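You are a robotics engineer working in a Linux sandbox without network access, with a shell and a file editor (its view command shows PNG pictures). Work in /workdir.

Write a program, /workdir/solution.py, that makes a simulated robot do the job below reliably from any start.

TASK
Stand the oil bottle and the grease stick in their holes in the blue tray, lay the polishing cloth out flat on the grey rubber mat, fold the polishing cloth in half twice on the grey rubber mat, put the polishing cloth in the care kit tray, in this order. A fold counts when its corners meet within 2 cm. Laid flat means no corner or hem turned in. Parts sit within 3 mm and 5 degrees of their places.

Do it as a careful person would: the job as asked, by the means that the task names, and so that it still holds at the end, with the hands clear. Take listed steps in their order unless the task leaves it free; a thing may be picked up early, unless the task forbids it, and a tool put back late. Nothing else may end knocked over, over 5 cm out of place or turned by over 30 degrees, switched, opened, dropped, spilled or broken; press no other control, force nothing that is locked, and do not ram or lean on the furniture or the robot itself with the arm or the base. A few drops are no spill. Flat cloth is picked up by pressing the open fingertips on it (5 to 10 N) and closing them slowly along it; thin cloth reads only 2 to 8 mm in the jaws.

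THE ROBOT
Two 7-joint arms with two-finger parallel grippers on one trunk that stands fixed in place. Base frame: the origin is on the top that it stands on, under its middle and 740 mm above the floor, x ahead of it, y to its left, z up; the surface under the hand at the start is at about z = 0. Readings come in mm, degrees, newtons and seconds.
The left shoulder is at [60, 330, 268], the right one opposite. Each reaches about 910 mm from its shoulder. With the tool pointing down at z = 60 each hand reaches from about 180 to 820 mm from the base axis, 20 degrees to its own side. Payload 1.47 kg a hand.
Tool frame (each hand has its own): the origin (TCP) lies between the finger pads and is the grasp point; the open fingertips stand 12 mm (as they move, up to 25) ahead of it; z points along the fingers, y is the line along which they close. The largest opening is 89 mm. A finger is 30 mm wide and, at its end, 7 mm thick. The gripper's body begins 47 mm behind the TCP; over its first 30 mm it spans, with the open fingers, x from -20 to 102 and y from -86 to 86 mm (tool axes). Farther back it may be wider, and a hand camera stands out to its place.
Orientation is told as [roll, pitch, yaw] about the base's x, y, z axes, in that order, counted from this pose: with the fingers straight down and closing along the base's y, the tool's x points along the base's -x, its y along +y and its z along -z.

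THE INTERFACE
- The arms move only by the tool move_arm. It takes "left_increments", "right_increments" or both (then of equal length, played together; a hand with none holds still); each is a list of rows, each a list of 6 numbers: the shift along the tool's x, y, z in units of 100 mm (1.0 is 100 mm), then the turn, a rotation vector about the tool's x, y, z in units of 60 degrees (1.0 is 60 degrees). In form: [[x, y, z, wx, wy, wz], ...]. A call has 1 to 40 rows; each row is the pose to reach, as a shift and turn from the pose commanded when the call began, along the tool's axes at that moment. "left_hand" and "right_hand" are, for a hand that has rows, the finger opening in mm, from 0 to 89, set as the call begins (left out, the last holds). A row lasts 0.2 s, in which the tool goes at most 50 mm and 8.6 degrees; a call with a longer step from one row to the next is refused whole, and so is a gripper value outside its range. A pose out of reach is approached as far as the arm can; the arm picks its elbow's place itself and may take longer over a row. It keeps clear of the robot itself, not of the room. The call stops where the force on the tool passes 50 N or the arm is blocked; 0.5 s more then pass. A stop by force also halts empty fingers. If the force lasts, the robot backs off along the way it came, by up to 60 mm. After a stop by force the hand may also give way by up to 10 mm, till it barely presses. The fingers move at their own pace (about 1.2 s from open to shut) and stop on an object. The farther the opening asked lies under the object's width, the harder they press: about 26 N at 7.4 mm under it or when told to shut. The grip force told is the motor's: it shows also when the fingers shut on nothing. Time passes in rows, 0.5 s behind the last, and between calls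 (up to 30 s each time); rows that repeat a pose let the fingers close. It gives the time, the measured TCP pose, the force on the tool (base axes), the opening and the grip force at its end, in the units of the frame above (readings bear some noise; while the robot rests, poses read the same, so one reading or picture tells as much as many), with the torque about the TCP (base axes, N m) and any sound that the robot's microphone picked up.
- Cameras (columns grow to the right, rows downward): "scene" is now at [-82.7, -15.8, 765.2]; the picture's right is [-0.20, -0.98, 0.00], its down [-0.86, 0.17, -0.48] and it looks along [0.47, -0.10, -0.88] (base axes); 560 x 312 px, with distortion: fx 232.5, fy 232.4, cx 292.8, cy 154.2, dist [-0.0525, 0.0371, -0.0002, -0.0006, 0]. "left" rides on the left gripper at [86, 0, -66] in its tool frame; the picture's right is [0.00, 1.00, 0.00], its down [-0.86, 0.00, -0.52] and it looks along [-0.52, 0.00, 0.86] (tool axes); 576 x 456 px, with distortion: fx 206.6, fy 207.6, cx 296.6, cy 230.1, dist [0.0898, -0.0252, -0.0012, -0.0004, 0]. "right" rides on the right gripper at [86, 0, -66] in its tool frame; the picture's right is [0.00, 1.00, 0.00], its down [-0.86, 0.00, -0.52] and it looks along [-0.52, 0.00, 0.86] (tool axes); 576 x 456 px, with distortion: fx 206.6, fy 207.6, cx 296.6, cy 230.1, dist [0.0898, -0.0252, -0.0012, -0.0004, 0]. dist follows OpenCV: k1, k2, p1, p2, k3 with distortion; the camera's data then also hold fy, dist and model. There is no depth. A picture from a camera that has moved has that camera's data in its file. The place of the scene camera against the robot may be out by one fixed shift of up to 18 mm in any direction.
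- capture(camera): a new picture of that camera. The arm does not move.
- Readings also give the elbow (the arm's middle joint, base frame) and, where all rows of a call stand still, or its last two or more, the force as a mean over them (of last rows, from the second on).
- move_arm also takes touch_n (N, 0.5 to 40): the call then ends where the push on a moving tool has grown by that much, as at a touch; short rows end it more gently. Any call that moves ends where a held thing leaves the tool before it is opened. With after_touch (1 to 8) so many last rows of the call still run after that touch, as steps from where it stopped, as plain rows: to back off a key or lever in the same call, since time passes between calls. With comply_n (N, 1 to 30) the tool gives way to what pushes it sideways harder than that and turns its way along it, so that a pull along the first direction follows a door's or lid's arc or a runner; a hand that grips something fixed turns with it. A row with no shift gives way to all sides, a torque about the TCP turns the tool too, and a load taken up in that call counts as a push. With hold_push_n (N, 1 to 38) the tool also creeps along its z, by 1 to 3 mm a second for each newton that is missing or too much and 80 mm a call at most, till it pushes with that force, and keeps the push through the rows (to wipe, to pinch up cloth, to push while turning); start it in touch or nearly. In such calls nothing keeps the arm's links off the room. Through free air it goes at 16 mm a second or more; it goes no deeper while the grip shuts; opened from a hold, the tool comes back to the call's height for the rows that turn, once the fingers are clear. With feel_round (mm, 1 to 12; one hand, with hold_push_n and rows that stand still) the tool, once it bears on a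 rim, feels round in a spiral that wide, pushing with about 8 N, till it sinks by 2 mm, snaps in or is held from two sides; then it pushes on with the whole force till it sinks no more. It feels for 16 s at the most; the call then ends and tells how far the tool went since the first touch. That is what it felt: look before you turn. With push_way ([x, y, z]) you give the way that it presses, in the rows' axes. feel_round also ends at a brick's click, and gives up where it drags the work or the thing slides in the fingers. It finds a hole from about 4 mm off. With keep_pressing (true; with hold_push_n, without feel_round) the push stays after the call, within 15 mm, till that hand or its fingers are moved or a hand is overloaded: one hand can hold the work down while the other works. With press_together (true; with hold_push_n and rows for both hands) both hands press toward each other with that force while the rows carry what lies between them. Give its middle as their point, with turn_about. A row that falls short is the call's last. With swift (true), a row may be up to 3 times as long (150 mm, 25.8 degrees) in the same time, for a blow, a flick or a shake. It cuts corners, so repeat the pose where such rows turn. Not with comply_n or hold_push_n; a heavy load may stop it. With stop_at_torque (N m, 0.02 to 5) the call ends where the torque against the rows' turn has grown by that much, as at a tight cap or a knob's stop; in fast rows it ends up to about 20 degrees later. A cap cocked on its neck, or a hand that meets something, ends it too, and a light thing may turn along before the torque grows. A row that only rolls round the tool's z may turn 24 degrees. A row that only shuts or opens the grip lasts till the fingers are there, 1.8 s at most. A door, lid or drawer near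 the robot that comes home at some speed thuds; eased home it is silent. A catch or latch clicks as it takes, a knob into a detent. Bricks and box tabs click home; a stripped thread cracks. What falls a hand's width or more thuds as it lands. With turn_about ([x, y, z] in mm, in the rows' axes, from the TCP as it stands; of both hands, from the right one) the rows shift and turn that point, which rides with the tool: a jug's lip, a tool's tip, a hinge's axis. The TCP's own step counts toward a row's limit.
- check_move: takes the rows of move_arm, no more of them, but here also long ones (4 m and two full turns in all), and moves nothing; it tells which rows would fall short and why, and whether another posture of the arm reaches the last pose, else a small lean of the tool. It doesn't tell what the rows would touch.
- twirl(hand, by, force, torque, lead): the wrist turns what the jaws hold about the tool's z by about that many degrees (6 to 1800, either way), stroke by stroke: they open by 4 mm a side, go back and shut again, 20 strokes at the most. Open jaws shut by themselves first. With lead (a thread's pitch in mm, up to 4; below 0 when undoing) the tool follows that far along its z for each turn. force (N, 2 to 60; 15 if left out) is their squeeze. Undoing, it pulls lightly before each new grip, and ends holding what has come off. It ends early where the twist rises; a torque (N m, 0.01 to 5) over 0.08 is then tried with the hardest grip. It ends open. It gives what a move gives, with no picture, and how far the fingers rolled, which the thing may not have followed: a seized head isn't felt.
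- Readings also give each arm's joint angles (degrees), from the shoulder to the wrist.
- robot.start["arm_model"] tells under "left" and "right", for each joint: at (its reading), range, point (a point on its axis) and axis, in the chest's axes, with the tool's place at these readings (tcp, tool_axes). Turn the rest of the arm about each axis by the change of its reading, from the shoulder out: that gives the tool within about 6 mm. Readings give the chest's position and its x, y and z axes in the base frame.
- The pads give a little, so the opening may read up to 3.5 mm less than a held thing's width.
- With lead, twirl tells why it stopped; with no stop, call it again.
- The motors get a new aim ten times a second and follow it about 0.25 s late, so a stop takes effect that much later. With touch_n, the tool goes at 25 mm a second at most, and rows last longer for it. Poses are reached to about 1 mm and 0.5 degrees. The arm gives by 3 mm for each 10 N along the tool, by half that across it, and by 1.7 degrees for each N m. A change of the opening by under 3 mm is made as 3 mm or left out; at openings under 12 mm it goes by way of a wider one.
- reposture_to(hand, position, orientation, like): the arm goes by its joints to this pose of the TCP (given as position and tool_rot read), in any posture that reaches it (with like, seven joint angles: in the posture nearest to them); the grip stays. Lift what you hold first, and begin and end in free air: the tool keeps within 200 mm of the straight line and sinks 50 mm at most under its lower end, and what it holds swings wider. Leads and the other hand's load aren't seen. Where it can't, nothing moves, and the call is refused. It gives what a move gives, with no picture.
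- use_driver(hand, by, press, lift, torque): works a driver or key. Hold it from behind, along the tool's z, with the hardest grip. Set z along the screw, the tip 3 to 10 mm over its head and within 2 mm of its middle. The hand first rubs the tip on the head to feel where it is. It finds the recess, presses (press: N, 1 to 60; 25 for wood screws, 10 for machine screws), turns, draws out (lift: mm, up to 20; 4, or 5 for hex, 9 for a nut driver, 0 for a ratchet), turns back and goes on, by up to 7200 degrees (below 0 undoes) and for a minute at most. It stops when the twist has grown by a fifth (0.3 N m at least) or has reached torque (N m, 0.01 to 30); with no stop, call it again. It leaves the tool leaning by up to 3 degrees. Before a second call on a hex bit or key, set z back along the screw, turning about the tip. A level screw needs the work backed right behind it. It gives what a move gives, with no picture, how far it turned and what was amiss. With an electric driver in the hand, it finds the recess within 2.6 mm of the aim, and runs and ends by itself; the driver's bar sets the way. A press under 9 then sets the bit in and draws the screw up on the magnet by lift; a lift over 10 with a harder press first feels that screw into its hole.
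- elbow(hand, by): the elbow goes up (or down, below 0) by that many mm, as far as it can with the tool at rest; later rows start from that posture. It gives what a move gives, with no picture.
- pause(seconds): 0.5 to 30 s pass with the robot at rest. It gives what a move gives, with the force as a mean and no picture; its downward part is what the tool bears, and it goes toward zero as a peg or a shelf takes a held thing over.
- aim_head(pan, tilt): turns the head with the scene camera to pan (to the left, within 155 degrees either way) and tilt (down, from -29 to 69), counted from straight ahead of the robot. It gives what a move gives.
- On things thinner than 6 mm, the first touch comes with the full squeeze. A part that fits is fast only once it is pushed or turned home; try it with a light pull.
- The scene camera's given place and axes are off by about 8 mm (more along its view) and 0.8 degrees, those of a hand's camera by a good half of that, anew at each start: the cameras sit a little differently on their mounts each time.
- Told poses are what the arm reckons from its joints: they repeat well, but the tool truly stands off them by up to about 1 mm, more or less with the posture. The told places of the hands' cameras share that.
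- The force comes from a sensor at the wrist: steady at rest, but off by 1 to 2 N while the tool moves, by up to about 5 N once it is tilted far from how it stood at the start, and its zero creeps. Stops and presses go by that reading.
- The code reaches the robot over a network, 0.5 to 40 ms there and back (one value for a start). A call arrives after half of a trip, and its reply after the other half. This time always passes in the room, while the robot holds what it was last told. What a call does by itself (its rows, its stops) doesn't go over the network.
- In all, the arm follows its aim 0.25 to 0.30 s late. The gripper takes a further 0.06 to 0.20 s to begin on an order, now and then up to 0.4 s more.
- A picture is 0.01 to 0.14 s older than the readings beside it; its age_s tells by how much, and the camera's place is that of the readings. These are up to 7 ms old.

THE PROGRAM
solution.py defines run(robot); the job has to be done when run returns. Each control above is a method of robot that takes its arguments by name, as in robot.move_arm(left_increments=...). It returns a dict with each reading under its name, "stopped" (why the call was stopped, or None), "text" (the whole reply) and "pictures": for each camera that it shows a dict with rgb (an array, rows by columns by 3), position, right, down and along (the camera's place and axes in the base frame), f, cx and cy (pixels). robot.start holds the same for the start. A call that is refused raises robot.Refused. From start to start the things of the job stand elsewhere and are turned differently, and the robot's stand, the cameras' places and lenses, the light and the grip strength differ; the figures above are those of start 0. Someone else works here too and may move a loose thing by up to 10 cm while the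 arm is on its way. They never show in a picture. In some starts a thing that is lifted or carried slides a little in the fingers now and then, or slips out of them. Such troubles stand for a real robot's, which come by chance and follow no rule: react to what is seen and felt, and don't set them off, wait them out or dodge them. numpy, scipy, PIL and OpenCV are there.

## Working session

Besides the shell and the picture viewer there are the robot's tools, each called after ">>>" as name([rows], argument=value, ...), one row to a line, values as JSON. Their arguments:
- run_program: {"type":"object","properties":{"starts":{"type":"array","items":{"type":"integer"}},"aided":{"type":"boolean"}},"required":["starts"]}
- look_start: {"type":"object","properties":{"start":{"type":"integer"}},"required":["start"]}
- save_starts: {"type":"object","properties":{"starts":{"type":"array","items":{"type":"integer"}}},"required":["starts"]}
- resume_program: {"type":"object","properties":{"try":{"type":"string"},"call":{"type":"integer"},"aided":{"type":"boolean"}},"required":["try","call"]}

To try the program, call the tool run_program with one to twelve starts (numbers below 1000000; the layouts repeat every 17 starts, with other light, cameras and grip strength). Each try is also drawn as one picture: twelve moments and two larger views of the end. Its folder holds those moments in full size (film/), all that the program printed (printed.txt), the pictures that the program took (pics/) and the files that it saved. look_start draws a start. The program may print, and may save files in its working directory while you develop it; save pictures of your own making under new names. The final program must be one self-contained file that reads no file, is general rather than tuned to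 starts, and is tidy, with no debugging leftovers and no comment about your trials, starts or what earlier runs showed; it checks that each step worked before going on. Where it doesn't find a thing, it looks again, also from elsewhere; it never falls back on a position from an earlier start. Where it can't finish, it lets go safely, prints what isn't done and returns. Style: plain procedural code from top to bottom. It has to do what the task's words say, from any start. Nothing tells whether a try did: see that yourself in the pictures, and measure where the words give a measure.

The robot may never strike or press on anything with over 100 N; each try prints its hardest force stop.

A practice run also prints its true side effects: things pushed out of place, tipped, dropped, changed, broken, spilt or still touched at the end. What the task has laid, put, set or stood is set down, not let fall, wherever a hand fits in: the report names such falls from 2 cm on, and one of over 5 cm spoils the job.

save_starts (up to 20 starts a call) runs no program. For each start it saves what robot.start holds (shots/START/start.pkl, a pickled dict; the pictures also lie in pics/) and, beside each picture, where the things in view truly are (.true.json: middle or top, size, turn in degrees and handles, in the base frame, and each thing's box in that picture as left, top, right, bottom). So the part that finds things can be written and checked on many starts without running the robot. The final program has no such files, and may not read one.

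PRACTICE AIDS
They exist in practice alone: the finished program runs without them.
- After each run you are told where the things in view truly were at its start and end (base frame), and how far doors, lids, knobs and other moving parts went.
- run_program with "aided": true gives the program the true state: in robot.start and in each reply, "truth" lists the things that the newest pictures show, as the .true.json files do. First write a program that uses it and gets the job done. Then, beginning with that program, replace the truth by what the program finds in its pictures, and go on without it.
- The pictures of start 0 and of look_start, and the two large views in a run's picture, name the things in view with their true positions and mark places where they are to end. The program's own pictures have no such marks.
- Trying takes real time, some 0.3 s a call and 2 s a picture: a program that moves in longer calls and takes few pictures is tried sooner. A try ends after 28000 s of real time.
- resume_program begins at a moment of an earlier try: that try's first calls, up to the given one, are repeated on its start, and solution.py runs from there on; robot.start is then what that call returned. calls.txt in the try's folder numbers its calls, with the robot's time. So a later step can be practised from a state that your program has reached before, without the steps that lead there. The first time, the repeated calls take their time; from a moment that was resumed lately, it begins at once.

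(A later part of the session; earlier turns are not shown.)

```bash
cd /workdir; ls; ls src dev; wc -l src/*; cat src/p0_head.py
```

```text
__pycache__
dev
pics
runs
shots
solution.py
src
start0
tmp
dev:
base0.py
build.sh
e1.py
e10.py
e11.py
e12.py
e13.py
e14.py
e15.py
e16.py
e17.py
e18.py
e19.py
e2.py
e20.py
e21.py
e22.py
e3.py
e4.py
e5.py
e6.py
e7.py
e8.py
e9.py
hooks.py
load.py
mont.py
trace.py
tv.py
vis0.py
x1.py
x2.py

src:
p0_head.py
p1_sight.py
p2_parts.py
  323 src/p0_head.py
  391 src/p1_sight.py
  190 src/p2_parts.py
  904 total
"""Stow the oil bottle and the grease stick, then flatten, fold and stow the polishing cloth.

Lengths are in mm and angles in degrees, in the robot's base frame. A step that
finds it has not worked raises RuntimeError; its caller lets go, looks again and
starts over from what it sees.
"""
import itertools

import cv2
import numpy as np
from scipy.ndimage import gaussian_filter1d, map_coordinates
from scipy.optimize import least_squares, minimize
from scipy.spatial.transform import Rotation

HANDS = ("left", "right")
OTHER = {"left": "right", "right": "left"}
SIDE = {"left": 1, "right": -1}
UP = np.array([0.0, 0.0, 1.0])
TOOL_DOWN = np.diag([-1.0, 1.0, -1.0])
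TIP = 25.0                      # shut fingertips ahead of the TCP
CLEAR = 150.0                   # TCP height that clears everything on the table
HOVER = 82.0                    # how far above its grasp a hand clears a part
LOW, OVER_TRAY = 14.0, 46.0     # a carried part's foot above the table, and above the tray
GRIPPER = np.array([(x, y, z) for x in (-15, 15) for half, z in ((35, 22), (45, -10), (70, -47)) for y in (-half, half)]
                   + [(x, y, -47) for x in (45, 75, 102) for y in (-30, 0, 30)])

MAT_SIZE, MAT_Z = (410.0, 370.0), 3.0
TRAY_SIZE, TRAY_Z, TRAY_FLOOR = (234.0, 294.0), 30.0, 4.0
STRIP_Z, HOLE_FLOOR, STRIP_OFFSET, HOLE_OFFSET, BAY_OFFSET = 27.0, 6.0, 115.0, 68.5, 30.0
CLOTH = 330.0

# Outlines are rings (height from, radius from, height to, radius to, colour). The
# first of the colours is the one to search for, and lies about the key height.
PARTS = {
    "oil bottle": {
        "width": 32, "height": 94, "hole": 17.4, "colours": ("red", "yellow", "white"), "key height": 75,
        "outline": [(0, 15.8, 26.5, 15.8, "white"), (26.5, 15.8, 52, 15.8, "yellow"), (52, 15.8, 57, 15, "white"),
                    (57, 15, 65.5, 9, "white"), (65.5, 8.5, 76.7, 8.5, "red"), (76.7, 3.4, 94, 1.6, "red")]},
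    "grease stick": {
        "width": 22, "height": 64, "hole": 12.2, "colours": ("sky", "black"), "key height": 24,
        "outline": [(1.5, 10, 52.4, 10.3, "sky"), (52.4, 10.6, 64, 10.6, "black")]},
}

G = {}                          # the robot, its last reading and what has been found


# ---------------------------------------------------------------- geometry

def way(angle):
    return np.array([np.cos(np.radians(angle)), np.sin(np.radians(angle))])


def bearing(v):
    return np.degrees(np.arctan2(v[1], v[0]))


def wrap(angle):
    return (angle + 180) % 360 - 180


def length(v):
    return np.linalg.norm(v, axis=-1)


def unit(v):
    return v / np.maximum(length(v), 1e-9)[..., None]


def at(xy, z):
    xy = np.asarray(xy, float)[..., :2]
    return np.concatenate([xy, np.broadcast_to(z, xy.shape[:-1])[..., None]], -1)


def local(points, middle, angle):
    """Points of the table in the axes of something that lies at middle, turned by angle."""
    return (np.asarray(points)[..., :2] - middle) @ np.c_[way(angle), way(angle + 90)]


def beyond_mat(points):
    """How far points lie outside the mat; below zero inside it."""
    return (np.abs(local(points, *G["mat"])) - np.divide(MAT_SIZE, 2)).max(-1)


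def beyond_tray(points):
    return (np.abs(local(points, *G["tray"])) - np.divide(TRAY_SIZE[::-1], 2)).max(-1)


def turn(vector):
    return Rotation.from_rotvec(np.radians(vector)).as_matrix()


def leaning(direction, angle):
    """The turn that swings downward fingers toward a level direction."""
    return turn(angle * np.array([direction[1], -direction[0], 0.0]))


def tool(yaw):
    return turn(yaw * UP) @ TOOL_DOWN


# ---------------------------------------------------------------- reach

def azimuth(hand, p):
    return bearing(p[:2] - G["shoulder"][hand][:2])


def wrist_turn(hand, p, yaw):
    """Where the last joint stands in its travel, 0 to 360; it cannot pass those ends."""
    return SIDE[hand] * (yaw - azimuth(hand, p)) % 360


def overreach(hand, p, R):
    """By how much the wrist would be too far from the shoulder or too near to it."""
    out = p - G["shoulder"][hand]
    wrist = out - 247 * R[:, 2] - 76 * unit(out - (out @ R[:, 2]) * R[:, 2])
    return max(length(wrist) - 635, 168 - wrist[:2] @ unit(out[:2]), 0)


def lean_needed(hand, tip):
    """The least lean, outward or (below zero) inward, with which the fingertips reach tip."""
    out = tip - G["shoulder"][hand]
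    angles = np.array(sorted(np.arange(-46, 47, 2.0), key=abs))
    s, c = np.sin(np.radians(angles)), np.cos(np.radians(angles))
    radius = length(out[:2]) - (247 + TIP) * s - 76 * c
    height = out[2] + (247 + TIP) * c - 76 * s
    miss = np.maximum(np.maximum(np.hypot(radius, height) - 638, 168 - radius), 0)
    return angles[np.argmin(miss)], miss.min()


def tip_pose(hand, tip, yaw):
    """The pose with the fingertips at tip, upright where the arm allows."""
    R = leaning(way(azimuth(hand, tip)), lean_needed(hand, tip)[0]) @ tool(yaw)
    return tip - TIP * R[:, 2], R


def strain(hand, tip):
    """How awkward a place is for a hand: its lean, and its nearness to what it must not touch."""
    lean, miss = lean_needed(hand, tip)
    cost = abs(lean) + miss
    cost += max(260 - length(tip[:2] - G["shoulder"][OTHER[hand]][:2]), 0)
    cost += max(170 - length(tip[:2]), 0)
    for place in G["stowed"].values():
        cost += max(120 - length(tip[:2] - place), 0) * (tip[2] < 110) / 2
    return cost


def yaw_cost(hand, tips, yaws):
    """How badly a run of poses suits the last joint, or swings the camera into something."""
    angles = np.unwrap([wrist_turn(hand, p, yaw) for p, yaw in zip(tips, yaws)], period=360)
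    cost = 10 * max(14 - angles.min(), angles.max() - 346, 0) + np.abs(angles - 170).max() / 40
    for tip, yaw in zip(tips, yaws):
        camera = tip[:2] - 95 * way(yaw)
        cost += max(110 - length(camera), 0)
        cost += sum(max(130 - length(camera - G["shoulder"][h][:2]), 0) for h in HANDS)
        cost += sum(max(85 - length(camera - place), 0) for place in G["stowed"].values()) * (tip[2] < 70)
    return cost


def best_yaw(hand, tips, yaws):
    """The fingers look alike after half a turn: give the first yaw in its better version."""
    return yaws[0] + min((0, 180), key=lambda k: yaw_cost(hand, tips, np.add(yaws, k)))


# ---------------------------------------------------------------- motion

def reading(hand, name):
    return G["reading"][hand + "_" + name]


def pose_of(hand):
    R = Rotation.from_euler("xyz", reading(hand, "tool_rot"), degrees=True).as_matrix()
    return np.array(reading(hand, "position"), float), R @ TOOL_DOWN


def shifted(hand, by):
    p, R = pose_of(hand)
    return p + by, R


def yaw_and_lean(hand, p, R):
    axis = np.cross(-UP, R[:, 2])
    lean = unit(axis) * np.degrees(np.arctan2(length(axis), -R[2, 2]))
    turned = wrist_turn(hand, p, bearing(-(turn(lean).T @ R)[:, 0]))
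    if np.allclose(p, pose_of(hand)[0]) and np.allclose(R, pose_of(hand)[1]):
        joint = reading(hand, "joint angles")[6] + 180
        turned = joint + wrap(turned - joint)
    return azimuth(hand, p) + SIDE[hand] * turned, lean


def between(hand, start, end, count, arc):
    """Poses from start to end, straight or in an arc about the shoulder, within the last joint's travel."""
    (p0, _), (p1, _) = start, end
    (yaw0, lean0), (yaw1, lean1) = yaw_and_lean(hand, *start), yaw_and_lean(hand, *end)
    centre = G["shoulder"][hand][:2]
    poses = []
    for t in np.arange(1, count + 1) / count:
        p = p0 + t * (p1 - p0)
        if arc:
            radius = (1 - t) * length(p0[:2] - centre) + t * length(p1[:2] - centre)
            p = at(centre + radius * way((1 - t) * azimuth(hand, p0) + t * azimuth(hand, p1)), p[2])
        poses.append((p, turn(lean0 + t * (lean1 - lean0)) @ tool(yaw0 + t * (yaw1 - yaw0))))
    return poses


def increment(start, end):
    (p0, R0), (p1, R1) = start, end
    return np.r_[R0.T @ (p1 - p0) / 100, np.degrees(Rotation.from_matrix(R0.T @ R1).as_rotvec()) / 60]


def rows_needed(hand, start, end, step, arc):
    poses = [start] + between(hand, start, end, 12, arc)
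    steps = np.array([increment(a, b) for a, b in zip(poses, poses[1:])])
    return max(1, int(np.ceil(12 * max(100 * length(steps[:, :3]).max() / step, 60 * length(steps[:, 3:]).max() / 8))))


def play(paths, grip=None, **options):
    """Run one call's worth of poses for each hand."""
    for hand, poses in paths.items():
        options[hand + "_increments"] = [increment(pose_of(hand), pose).tolist() for pose in poses]
        if grip is not None:
            options[hand + "_hand"] = float(grip)
    try:
        G["reading"] = G["robot"].move_arm(**options)
    except G["robot"].Refused as refusal:
        raise RuntimeError("a move was refused: %s" % refusal)
    return G["reading"]["stopped"]


def move(goals, step=45, grip=None, rest=0, arc=False, exact=True, **options):
    """Take the hands, in step, through their lists of poses. True if a touch ended the move."""
    goals = {hand: list(poses) for hand, poses in goals.items()}
    for _ in range(12):
        paths, stage = {hand: [] for hand in goals}, []
        starts = {hand: pose_of(hand) for hand in goals}
        for k, ends in enumerate(zip(*goals.values())):
            ends = dict(zip(goals, ends))
            count = max(rows_needed(hand, starts[hand], ends[hand], step, arc) for hand in goals)
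            for hand in goals:
                paths[hand] += between(hand, starts[hand], ends[hand], count, arc)
            starts = ends
            stage += [k] * count
        paths = {hand: (poses + poses[-1:] * rest)[:40] for hand, poses in paths.items()}
        stopped = play(paths, grip, **options)
        grip, done = None, 40
        if stopped and "left the tool" in stopped:
            # Cloth that settles in the jaws is told in the same words as a loss.
            check_hold()
            done = int(stopped.split("row ")[1].split()[0]) - 1
        elif stopped and "touch_n" in options:
            return True
        elif stopped:
            raise RuntimeError("the arm was stopped: " + stopped)
        elif exact:
            for hand, poses in paths.items():
                miss = increment(pose_of(hand), poses[-1])
                if 100 * length(miss[:3]) > 12 or 60 * length(miss[3:]) > 6:
                    raise RuntimeError("the %s hand fell short of its aim" % hand)
        if done >= len(stage):
            check_hold()
            return False
        goals = {hand: poses[stage[done]:] for hand, poses in goals.items()}
    raise RuntimeError("a move kept being stopped")


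def check_hold():
    for hand, least in G["holding"].items():
        if reading(hand, "finger_gap") < least:
            raise RuntimeError("the %s hand lost its hold" % hand)


def stay(hands, rows=1, grip=None, **options):
    return play({hand: [pose_of(hand)] * rows for hand in hands}, grip, **options)


def release(hands, gap):
    for hand in hands:
        G["holding"].pop(hand, None)
    stay(hands, 3, gap)


def parked(hand):
    """Off to the hand's own side, with its wrist turned much as it is."""
    angle = SIDE[hand] * 25
    turned = np.clip(reading(hand, "joint angles")[6] + 180, 60, 300)
    return at(G["shoulder"][hand][:2] + 380 * way(angle), 300), tool(angle + SIDE[hand] * turned)


def travel(goals, **options):
    """Take empty hands to their poses over everything on the table; an idle hand makes room."""
    idle = [hand for hand in HANDS if hand not in goals and hand not in G["holding"]]
    travel_together({hand: parked(hand) for hand in idle if length(pose_of(hand)[0] - parked(hand)[0]) > 30}, grip=89)
    travel_together(goals, **options)


def travel_together(goals, **options):
    routes = {}
    for hand, (p1, R1) in goals.items():
        p0, R0 = pose_of(hand)
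        floor = CLEAR if length(increment((p0, R0), (at(p1, p0[2]), R1))) > 0.7 else 0
        if p0[2] < max(floor, 80) - 10:
            move({hand: [(at(p0, max(floor, 80)), R0)]})
        routes[hand] = [(at(p1, max(p1[2], floor)), R1), (p1, R1)]
    if routes:
        move(routes, arc=True, **options)


def let_go():
    """Set down whatever is still in the fingers, open them and draw the hands up."""
    holding = [hand for hand in G["holding"] if reading(hand, "finger_gap") >= G["holding"][hand]]
    G["holding"].clear()
    for hand in sorted(HANDS, key=lambda h: h not in holding):
        try:
            p, R = pose_of(hand)
            if hand in holding and p[2] > 60:
                move({hand: [(at(p, min(p[2], 130)), R)]})
                move({hand: [(at(p, 45), R)]}, step=5, touch_n=4)
            if p[2] < CLEAR:
                stay([hand], 3, max(50, reading(hand, "finger_gap")))
                move({hand: [shifted(hand, (CLEAR - pose_of(hand)[0][2]) * UP)]})
        except RuntimeError as trouble:
            print("While letting go:", trouble)
```

```bash
cd /workdir; cat src/p1_sight.py
```

```text
# ---------------------------------------------------------------- pictures

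def camera_frame(picture, mount):
    axes = picture["told_axes"]
    return picture["told_place"] + axes @ mount[:3], axes @ turn(mount[3:])


def prepared(shot, camera):
    """A picture with its camera's mount and colour cast corrected."""
    picture = dict(shot, camera=camera, told_place=np.array(shot["position"], float),
                   told_axes=np.c_[shot["right"], shot["down"], shot["along"]])
    picture["place"], picture["axes"] = camera_frame(picture, G["mount"][camera])
    picture["rgb"] = shot["rgb"].astype(np.float32) * G["gain"][camera].astype(np.float32)
    k1, k2, _, _, k3 = shot["dist"]
    r2 = np.arange(1, 6, 0.05)
    picture["widest"] = r2[np.argmax(np.r_[1 + 3 * k1 * r2 + 5 * k2 * r2 ** 2 + 7 * k3 * r2 ** 3, 0][1:] < 0.2)]
    return picture


def capture(camera):
    return prepared(G["robot"].capture(camera=camera)["pictures"][camera], camera)


def project(picture, points):
    x, y, z = np.moveaxis((points - picture["place"]) @ picture["axes"], -1, 0)
    x, y = x / np.maximum(z, 1e-3), y / np.maximum(z, 1e-3)
    k1, k2, p1, p2, k3 = picture["dist"]
    seen = x * x + y * y < picture["widest"]
    r2 = np.minimum(x * x + y * y, picture["widest"])
    radial = 1 + r2 * (k1 + r2 * (k2 + r2 * k3))
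    column = picture["f"] * (x * radial + 2 * p1 * x * y + p2 * (r2 + 2 * x * x)) + picture["cx"]
    row = picture["fy"] * (y * radial + p1 * (r2 + 2 * y * y) + 2 * p2 * x * y) + picture["cy"]
    return np.where(seen, [row, column], -1e4)


def ramp(value, low, high):
    return np.clip((value - low) / (high - low), 0, 1)


def layer(picture, name):
    """How much each pixel has of a colour, 0 to 1, or its plain brightness."""
    if name not in picture:
        r, g, b = np.moveaxis(cv2.GaussianBlur(picture["rgb"], (0, 0), 0.6), -1, 0)
        total = r + g + b + 30
        plain = ramp((np.maximum(np.maximum(r, g), b) - np.minimum(np.minimum(r, g), b)) / total, 0.11, 0.07)
        picture.update(
            seen=np.ones_like(r), light=(r + g + b) / 3, redness=r,
            green=ramp((g - r) / total, 0.07, 0.12) * ramp((b - g) / total, 0.06, 0.03),
            grey=plain * ramp(g, 65, 85) * ramp(g, 215, 185),
            white=plain * ramp(g, 80, 120),
            black=ramp(g - r, 22, 12) * ramp(b - r, 25, 15) * ramp(np.maximum(r, g), 115, 85),
            red=ramp((r - g) / total, 0.12, 0.34),
            yellow=ramp((g - b) / total, 0.06, 0.19) * ramp((r - g) / total, 0.24, 0.17) * ramp(r - g, -12, 2),
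            blue=ramp((b - r) / total, 0.25, 0.33) * ramp((g - r) / total, 0.10, 0.15) * ramp(b - g, 5, 20),
            sky=ramp((b - g) / total, 0.02, 0.06) * ramp(b, 55, 90)
            * ramp((b - r) / total, 0.06, 0.10) * ramp((b - r) / total, 0.33, 0.26))
    return picture[name]


def colour(picture, name, points):
    return map_coordinates(layer(picture, name), project(picture, points), order=1)


def grid(middle, half, cell):
    steps = np.arange(-half, half + cell / 2, cell)
    return np.stack(np.meshgrid(middle[0] + steps, middle[1] + steps, indexing="ij"), -1)


def look_down(hand, target, height, turned=None):
    """Take a picture with the hand's camera from above a place."""
    if turned is None:
        now = yaw_and_lean(hand, *pose_of(hand))[0]
        turned = np.clip(wrist_turn(hand, target, now), 30, 330)
        turned = min(turned + np.arange(-180, 181, 30), key=lambda t: abs(t - turned) / 30 + 99 * (not 30 <= t <= 330)
                     + view_cost(hand, target, height, azimuth(hand, target) + SIDE[hand] * t))
    yaw = azimuth(hand, target) + SIDE[hand] * turned
    travel({hand: tip_pose(hand, view_tip(target, height, yaw), yaw)}, grip=89, exact=False)
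    return capture(hand)


def view_tip(target, height, yaw):
    return at(target[:2] + (70 - 0.3 * height) * way(yaw), height)


def view_cost(hand, target, height, yaw):
    tip = view_tip(target, height, yaw)
    crowding = sum(max(260 - length(tip[:2] - 50 * way(yaw) - pose_of(h)[0][:2]), 0) for h in G["holding"])
    return strain(hand, tip) / 3 + yaw_cost(hand, [tip], [yaw]) + crowding / 5


def survey():
    travel({})
    G["survey"] = capture("scene")
    return G["survey"]


def search_pictures(hands, first=None):
    """Pictures for a search: where the thing was last, from the head, then from all over the table."""
    if first is not None:
        yield look_down(min(hands, key=lambda hand: strain(hand, at(first, 280))), first, 280)
    yield survey()
    for angle, hand in itertools.product((-10, -45, 30), hands):
        yield look_down(hand, G["shoulder"][hand][:2] + 400 * way(SIDE[hand] * angle), 300)
    yield look_down("left", G["shoulder"]["left"][:2] + 620 * way(-5), 280)


def best_rectangle(picture, middle, half, z, size, bands, cell, angles):
    """The rectangle that best shows each colour in its band, which is counted outward from the edge."""
    ground = grid(middle, half, cell)
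    maps = [colour(picture, name, at(ground, z)).astype(np.float32) for name, _, _ in bands]
    stamp = grid((0, 0), cell * np.ceil((length(size) / 2 + 30) / cell), cell)
    best = (-1, None, None)
    for angle in angles:
        outside = (np.abs(local(stamp, (0, 0), angle)) - np.divide(size, 2)).max(-1)
        score = 0
        for image, (_, inner, outer) in zip(maps, bands):
            band = ramp(outside, inner - cell / 2, inner + cell / 2) * ramp(outside, outer + cell / 2, outer - cell / 2)
            score += cv2.filter2D(image, -1, np.float32(band / band.sum()), borderType=cv2.BORDER_CONSTANT)
        if score.max() / len(bands) > best[0]:
            best = (score.max() / len(bands), ground.reshape(-1, 2)[score.argmax()], float(angle))
    return best


# ---------------------------------------------------------------- the mat, and the cameras' mounts

def rough_mat(picture, middle, half):
    bands = [("grey", -400, -6), ("grey", -22, -6), ("green", 4, 16)]
    return best_rectangle(picture, middle, half, MAT_Z, MAT_SIZE, bands, 5, range(0, 180, 2))


def mat_edges(picture, middle, angle):
    """Sight lines, in camera axes, to points on the mat's edges, and the side each belongs to."""
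    across = np.arange(-18, 18.1, 0.25)
    points, sides = [], []
    for side in range(4):
        out, along = way(angle + 90 * side), way(angle + 90 * side + 90)
        for s in np.linspace(-0.46, 0.46, 40) * MAT_SIZE[1 - side % 2]:
            line = at(middle + s * along + np.outer(MAT_SIZE[side % 2] / 2 + across, out), MAT_Z)
            pixels = project(picture, line).T
            pixel = np.clip(36 / max(length(pixels[-1] - pixels[0]), 1e-3) / 0.25, 2, 14)
            slope = gaussian_filter1d(colour(picture, "redness", line), 0.7 * pixel, order=1)
            k = int(np.argmin(slope))
            inside, outside = k - int(3 * pixel), k + int(3 * pixel)
            if inside < 0 or outside >= len(line) or colour(picture, "seen", line).min() < 1:
                continue
            if colour(picture, "grey", line[[inside]]) > 0.8 and colour(picture, "green", line[[outside]]) > 0.8:
                points.append(line[k])
                sides.append(side)
    return unit((np.reshape(points, (-1, 3)) - picture["place"]) @ picture["axes"]), np.array(sides, int)


def fit_mat(pictures, middle, angle):
    """Fit the mat's place and the cameras' mounts together to the edges in several pictures."""
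    cameras = sorted({picture["camera"] for picture in pictures})

    def mount(x, camera):
        return x[3 + 6 * cameras.index(camera):][:6]

    def misses(x):
        out = [mount(x, camera) / np.repeat([25, 1.5] if camera == "scene" else [6, 0.7], 3) for camera in cameras]
        for picture, (rays, sides) in zip(pictures, edges):
            place, axes = camera_frame(picture, mount(x, picture["camera"]))
            rays = rays @ axes.T
            distance = (MAT_Z - place[2]) / rays[:, 2]
            hit = place[:2] + distance[:, None] * rays[:, :2]
            off = ((hit - x[:2]) * way(x[2] + 90 * sides).T).sum(1) - np.take(MAT_SIZE, sides % 2) / 2
            out.append(off * -rays[:, 2] * picture["f"] / distance / 0.5)
        return np.concatenate(out)

    x = np.r_[middle, angle, np.concatenate([G["mount"][camera] for camera in cameras])]
    for _ in range(3):
        for picture in pictures:
            picture["place"], picture["axes"] = camera_frame(picture, mount(x, picture["camera"]))
        edges = [mat_edges(picture, x[:2], x[2]) for picture in pictures]
        x = least_squares(misses, x, loss="soft_l1").x
    if sum(len(sides) for _, sides in edges) < 50 * len(cameras) or np.median(np.abs(misses(x))) > 1:
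        raise RuntimeError("the mat's edges were not seen well")
    G["mount"].update({camera: mount(x, camera) for camera in cameras})
    G["mat"] = (x[:2], x[2])


def balance(picture, middle):
    """Take the mat's grey as the camera's measure of colour."""
    spots = at(grid(middle, 150, 15).reshape(-1, 2), MAT_Z)
    pixels = project(picture, spots[colour(picture, "grey", spots) > 0.8]).round().astype(int)
    if pixels.shape[1] > 20:
        G["gain"][picture["camera"]] *= np.array([130, 135, 140]) / np.median(picture["rgb"][tuple(pixels)], 0)


def find_mat():
    for first in search_pictures(HANDS):
        score, first_middle, angle = rough_mat(first, (400, 100), 650)
        if score > 0.62:
            break
    else:
        raise RuntimeError("the mat was not found")
    pictures, middle = [], first_middle
    for hand in ("right", "left"):
        pictures.append(look_down(hand, middle, 310, 130))
        _, middle, angle = rough_mat(pictures[-1], middle, 330)
        balance(pictures[-1], middle)
        corners = [middle + a * 150 * way(angle) + b * 130 * way(angle + 90) for a in (-1, 1) for b in (-1, 1)]
        corners.sort(key=lambda corner: abs(length(corner - G["shoulder"][hand][:2]) - 460))
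        pictures += [look_down(hand, corners[0], 210, 40), look_down(hand, corners[1], 130, 220)]
    if first["camera"] == "scene":
        balance(first, first_middle)
        G["mount"]["scene"][:3] += first["told_axes"].T @ at(middle - first_middle, 0)
        pictures.append(first)
    fit_mat(pictures, middle, angle)


# ---------------------------------------------------------------- the tray

def fit_hole(picture, near, radius, reach):
    """The best round rim of this radius near a place, dark inside: its contrast and its middle."""
    spokes = way(np.arange(0, 360, 7.5)).T
    for half, cell in ((reach, 1.5), (1.5, 0.25)):
        middles = grid(near, half, cell).reshape(-1, 1, 2)
        inner, outer = (colour(picture, "light", at(middles + r * spokes, STRIP_Z)) for r in (radius - 1.2, radius + 2))
        contrast = np.sqrt(np.clip((outer - inner) / (outer + 5), 0, 0.6)).mean(1)
        contrast *= colour(picture, "black", at(middles + (radius + 3) * spokes, STRIP_Z)).mean(1) > 0.6
        near = middles[contrast.argmax(), 0]
    return contrast.max(), near


def fit_tray(picture, near):
    """The tray's middle and the direction from its hole strip to its bay, or None."""
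    bands = [("blue", -5, 0), ("green", 4, 14)]
    _, middle, angle = best_rectangle(picture, near, 330, TRAY_Z, TRAY_SIZE, bands, 4, range(0, 180, 3))
    score, middle, angle = best_rectangle(picture, middle, 210, TRAY_Z, TRAY_SIZE, bands, 1.5, angle + np.arange(-3, 3.1))
    strip = grid((0, 0), 20, 5).reshape(-1, 2) * (1, 5)
    ends = [at(middle - (STRIP_OFFSET + strip[:, :1]) * way(a) + strip[:, 1:] * way(a + 90), STRIP_Z)
            for a in (angle + 90, angle - 90)]
    dark = [colour(picture, "black", end).mean() for end in ends]
    return (middle, angle + (90, -90)[np.argmax(dark)]) if score > 0.5 and max(dark) > 0.25 else None


def tell_holes(picture, middle, angle):
    """Which end of the strip has which part's hole, told by their sizes, or None."""
    def contrasts(ends):
        return [fit_hole(picture, middle - STRIP_OFFSET * way(angle) + end * HOLE_OFFSET * way(angle + 90),
                         part["hole"], 9)[0] for end, part in zip(ends, PARTS.values())]
    ends = max(((1, -1), (-1, 1)), key=lambda ends: sum(contrasts(ends)))
    return dict(zip(PARTS, ends)) if min(contrasts(ends)) > 0.3 else None


def find_tray():
    bands = [("blue", -400, -5), ("green", 8, 25)]
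    for picture in search_pictures(["left"], G["tray"] and G["tray"][0]):
        score, near, _ = best_rectangle(picture, G["shoulder"]["left"][:2] + (250, 0), 620, TRAY_Z / 2, TRAY_SIZE,
                                        bands, 6, range(0, 180, 6))
        if score > 0.45:
            if picture["camera"] == "scene" or length(picture["place"][:2] - near) > 200:
                picture = look_down("left", near, 280)
            tray = fit_tray(picture, near)
            G["hole end"] = G["hole end"] or tray and tell_holes(picture, *tray)
            if tray and G["hole end"]:
                G["tray"], G["tray picture"] = tray, picture
                G["stowed"] = {name: hole_of(name) for name in G["stowed"]}
                return
    raise RuntimeError("the tray was not found")


def hole_of(name):
    middle, angle = G["tray"]
    return middle - STRIP_OFFSET * way(angle) + G["hole end"][name] * HOLE_OFFSET * way(angle + 90)


# ---------------------------------------------------------------- finding the bottle and the stick

def ground_height(points):
    height = np.where(beyond_mat(points) < 0, MAT_Z, 0.0)
    if G["tray"]:
        on_strip = local(points, *G["tray"])[..., 0] < -STRIP_OFFSET + 30
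        height = np.where(beyond_tray(points) < 0, np.where(on_strip, STRIP_Z, TRAY_FLOOR), height)
    return height


def part_match(picture, part, foot, axis, lowest=0):
    """Draw the part over the picture: how well its colours agree, and how much table shows round it."""
    across = unit(np.cross(axis, (0.1, 0.2, 1.0)))
    spokes = way(np.arange(0, 360, 15)).T @ [across, np.cross(axis, across)]
    level = (picture["place"] - foot) @ axis
    rings = sorted((ring for ring in part["outline"] if ring[2] > lowest), key=lambda ring: -abs(ring[0] + ring[2] - 2 * level))
    hulls = project(picture, np.array([np.r_[foot + max(z0, lowest) * axis + r0 * spokes, foot + z1 * axis + r1 * spokes]
                                       for z0, r0, z1, r1, _ in rings])).transpose(1, 2, 0)
    low, high = np.floor(hulls.min((0, 1))).astype(int), np.ceil(hulls.max((0, 1))).astype(int)
    margin = 3 + (high - low).min() // 4
    if (low < -margin).any() or (high >= np.add(picture["rgb"].shape[:2], margin)).any() or (high - low).max() > 330:
        return 0, 0
    low, high = np.maximum(low - margin, 0), np.minimum(high + margin, picture["rgb"].shape[:2])
    box = np.s_[low[0]:high[0], low[1]:high[1]]
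    drawing = np.zeros((*(3 * (high - low)), 3), np.uint8)
    for hull, ring in zip(hulls, rings):
        corners = np.int32(((hull - low)[:, ::-1] * 3 + 1) * 16)
        cv2.fillConvexPoly(drawing, cv2.convexHull(corners), [255 * (c == ring[4]) for c in part["colours"]], shift=4)
    drawing = cv2.GaussianBlur(cv2.resize(drawing, tuple((high - low)[::-1]), interpolation=cv2.INTER_AREA) / 255, (0, 0), 0.7)
    whole = drawing.sum(-1)
    around = (1 - whole) / (1 - whole).sum()
    agreement = []
    for k, name in enumerate(part["colours"]):
        drawn, shown = drawing[..., k], layer(picture, name)[box]
        if name in ("white", "black"):
            # These two count outside the drawing only where the ground has little of them.
            shown = shown * np.maximum(np.minimum(2 * whole, 1), 1 - 4 * (shown * around).sum())
        slack = 0.02 * whole.sum() + 4
        agreement.append((2 * (drawn * shown).sum() + slack) / ((drawn ** 2).sum() + (shown ** 2).sum() + slack))
    table = np.maximum(layer(picture, "green")[box], layer(picture, "grey")[box])
    return np.prod(agreement) ** (1 / len(agreement)), (table * around).sum()


def part_pose(part, x):
    """A foot and an axis: of a part standing at x, y, or lying there toward a third number's bearing."""
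    if len(x) == 2:
        return at(x, ground_height(x)), UP
    axis = at(way(x[2]), 0)
    return at(x[:2], ground_height(x[:2]) + part["width"] / 2) - part["key height"] * axis, axis


def climb(quality, x):
    """The best quality near a first guess, and where it is."""
    simplex = np.vstack([x, x + np.diag([3, 3, 8][:len(x)])])
    result = minimize(lambda x: -quality(x), x, method="Nelder-Mead",
                      options=dict(initial_simplex=simplex, xatol=0.1, fatol=0.01))
    return -result.fun, result.x


def fit_upright(picture, name, foot, lowest=0):
    """An upright part whose foot is at a known height: its quality of match and its place."""
    return climb(lambda x: part_match(picture, PARTS[name], at(x, foot[2]), UP, lowest)[0], foot[:2])


def sightings(picture, name, near=(400, 50), reach=700):
    """What may be the part, standing or lying, best first: each its quality of match, foot and axis."""
    part = PARTS[name]
    spots = grid(near, reach, 3)
    reachable = (spots[..., 0] > 30) & (np.minimum(*(length(spots - G["shoulder"][hand][:2]) for hand in HANDS)) < 820)
    found = []
    for lying in (False, True):
        height = part["width"] / 2 if lying else part["key height"]
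        mask = reachable & (colour(picture, part["colours"][0], at(spots, ground_height(spots) + height)) > 0.5)
        _, _, stats, middles = cv2.connectedComponentsWithStats(np.uint8(mask))
        for middle in middles[(stats[:, 4] > 8) & (stats[:, 4] < 700)]:
            spot = spots[0, 0] + 3 * middle[::-1]
            tries = [np.r_[spot, angle] for angle in range(0, 360, 20)] if lying else [spot]
            x = max(tries, key=lambda x: part_match(picture, part, *part_pose(part, x))[0])
            agreement, table = part_match(picture, part, *part_pose(part, x))
            if agreement > 0.3 and table > 0.3:
                quality, x = climb(lambda x: part_match(picture, part, *part_pose(part, x))[0] - 0.03 * lying, x)
                found.append((quality, *part_pose(part, x)))
    return sorted(found, key=lambda sighting: -sighting[0]) + [(0, None, None)]


def nearer_hand(place):
    return min(HANDS, key=lambda hand: strain(hand, at(place, 100)) + length(place[:2] - G["shoulder"][hand][:2]) / 10)


def find_part(name):
    """A part's foot and axis. What is not seen plainly gets a closer look."""
    looked_at = []
    for picture in search_pictures(("right", "left")):
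        for quality, foot, axis in sightings(picture, name)[:3]:
            if 0.45 < quality < 0.88 and all(length(foot - place) > 60 for place in looked_at):
                looked_at.append(foot)
                hand = nearer_hand(foot)
                aside = foot[:2] + 100 * way(azimuth(hand, foot) - SIDE[hand] * 30)
                quality, foot, axis = sightings(look_down(hand, aside, 190, 150), name, foot[:2], 130)[0]
            if quality >= 0.86:
                return foot, axis
    raise RuntimeError("the %s was not found" % name)


# ---------------------------------------------------------------- the cloth's outline

def cloth_outline(picture, near, half, z=MAT_Z + 1, cell=1.0):
    """The edge of the largest yellow patch, anticlockwise, with a point to each mm."""
    ground = grid(near, half, cell)
    yellow = cv2.GaussianBlur(colour(picture, "yellow", at(ground, z)), (0, 0), 0.8) > 0.5
    contours = cv2.findContours(np.uint8(yellow), cv2.RETR_EXTERNAL, cv2.CHAIN_APPROX_NONE)[0]
    contour = max(contours, key=cv2.contourArea, default=None)
    if contour is None or cv2.contourArea(contour) * cell ** 2 < 6000:
        return None
    points = ground[0, 0] + cell * contour[:, 0, ::-1]
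    points = points[::1 if area(points) > 0 else -1]
    run = np.r_[0, np.cumsum(length(np.roll(points, -1, 0) - points))]
    return np.stack([np.interp(np.arange(0, run[-1]), run, np.r_[x, x[0]]) for x in points.T], 1)


def area(outline):
    x, y = outline.T
    return (x @ np.roll(y, -1) - y @ np.roll(x, -1)) / 2
```

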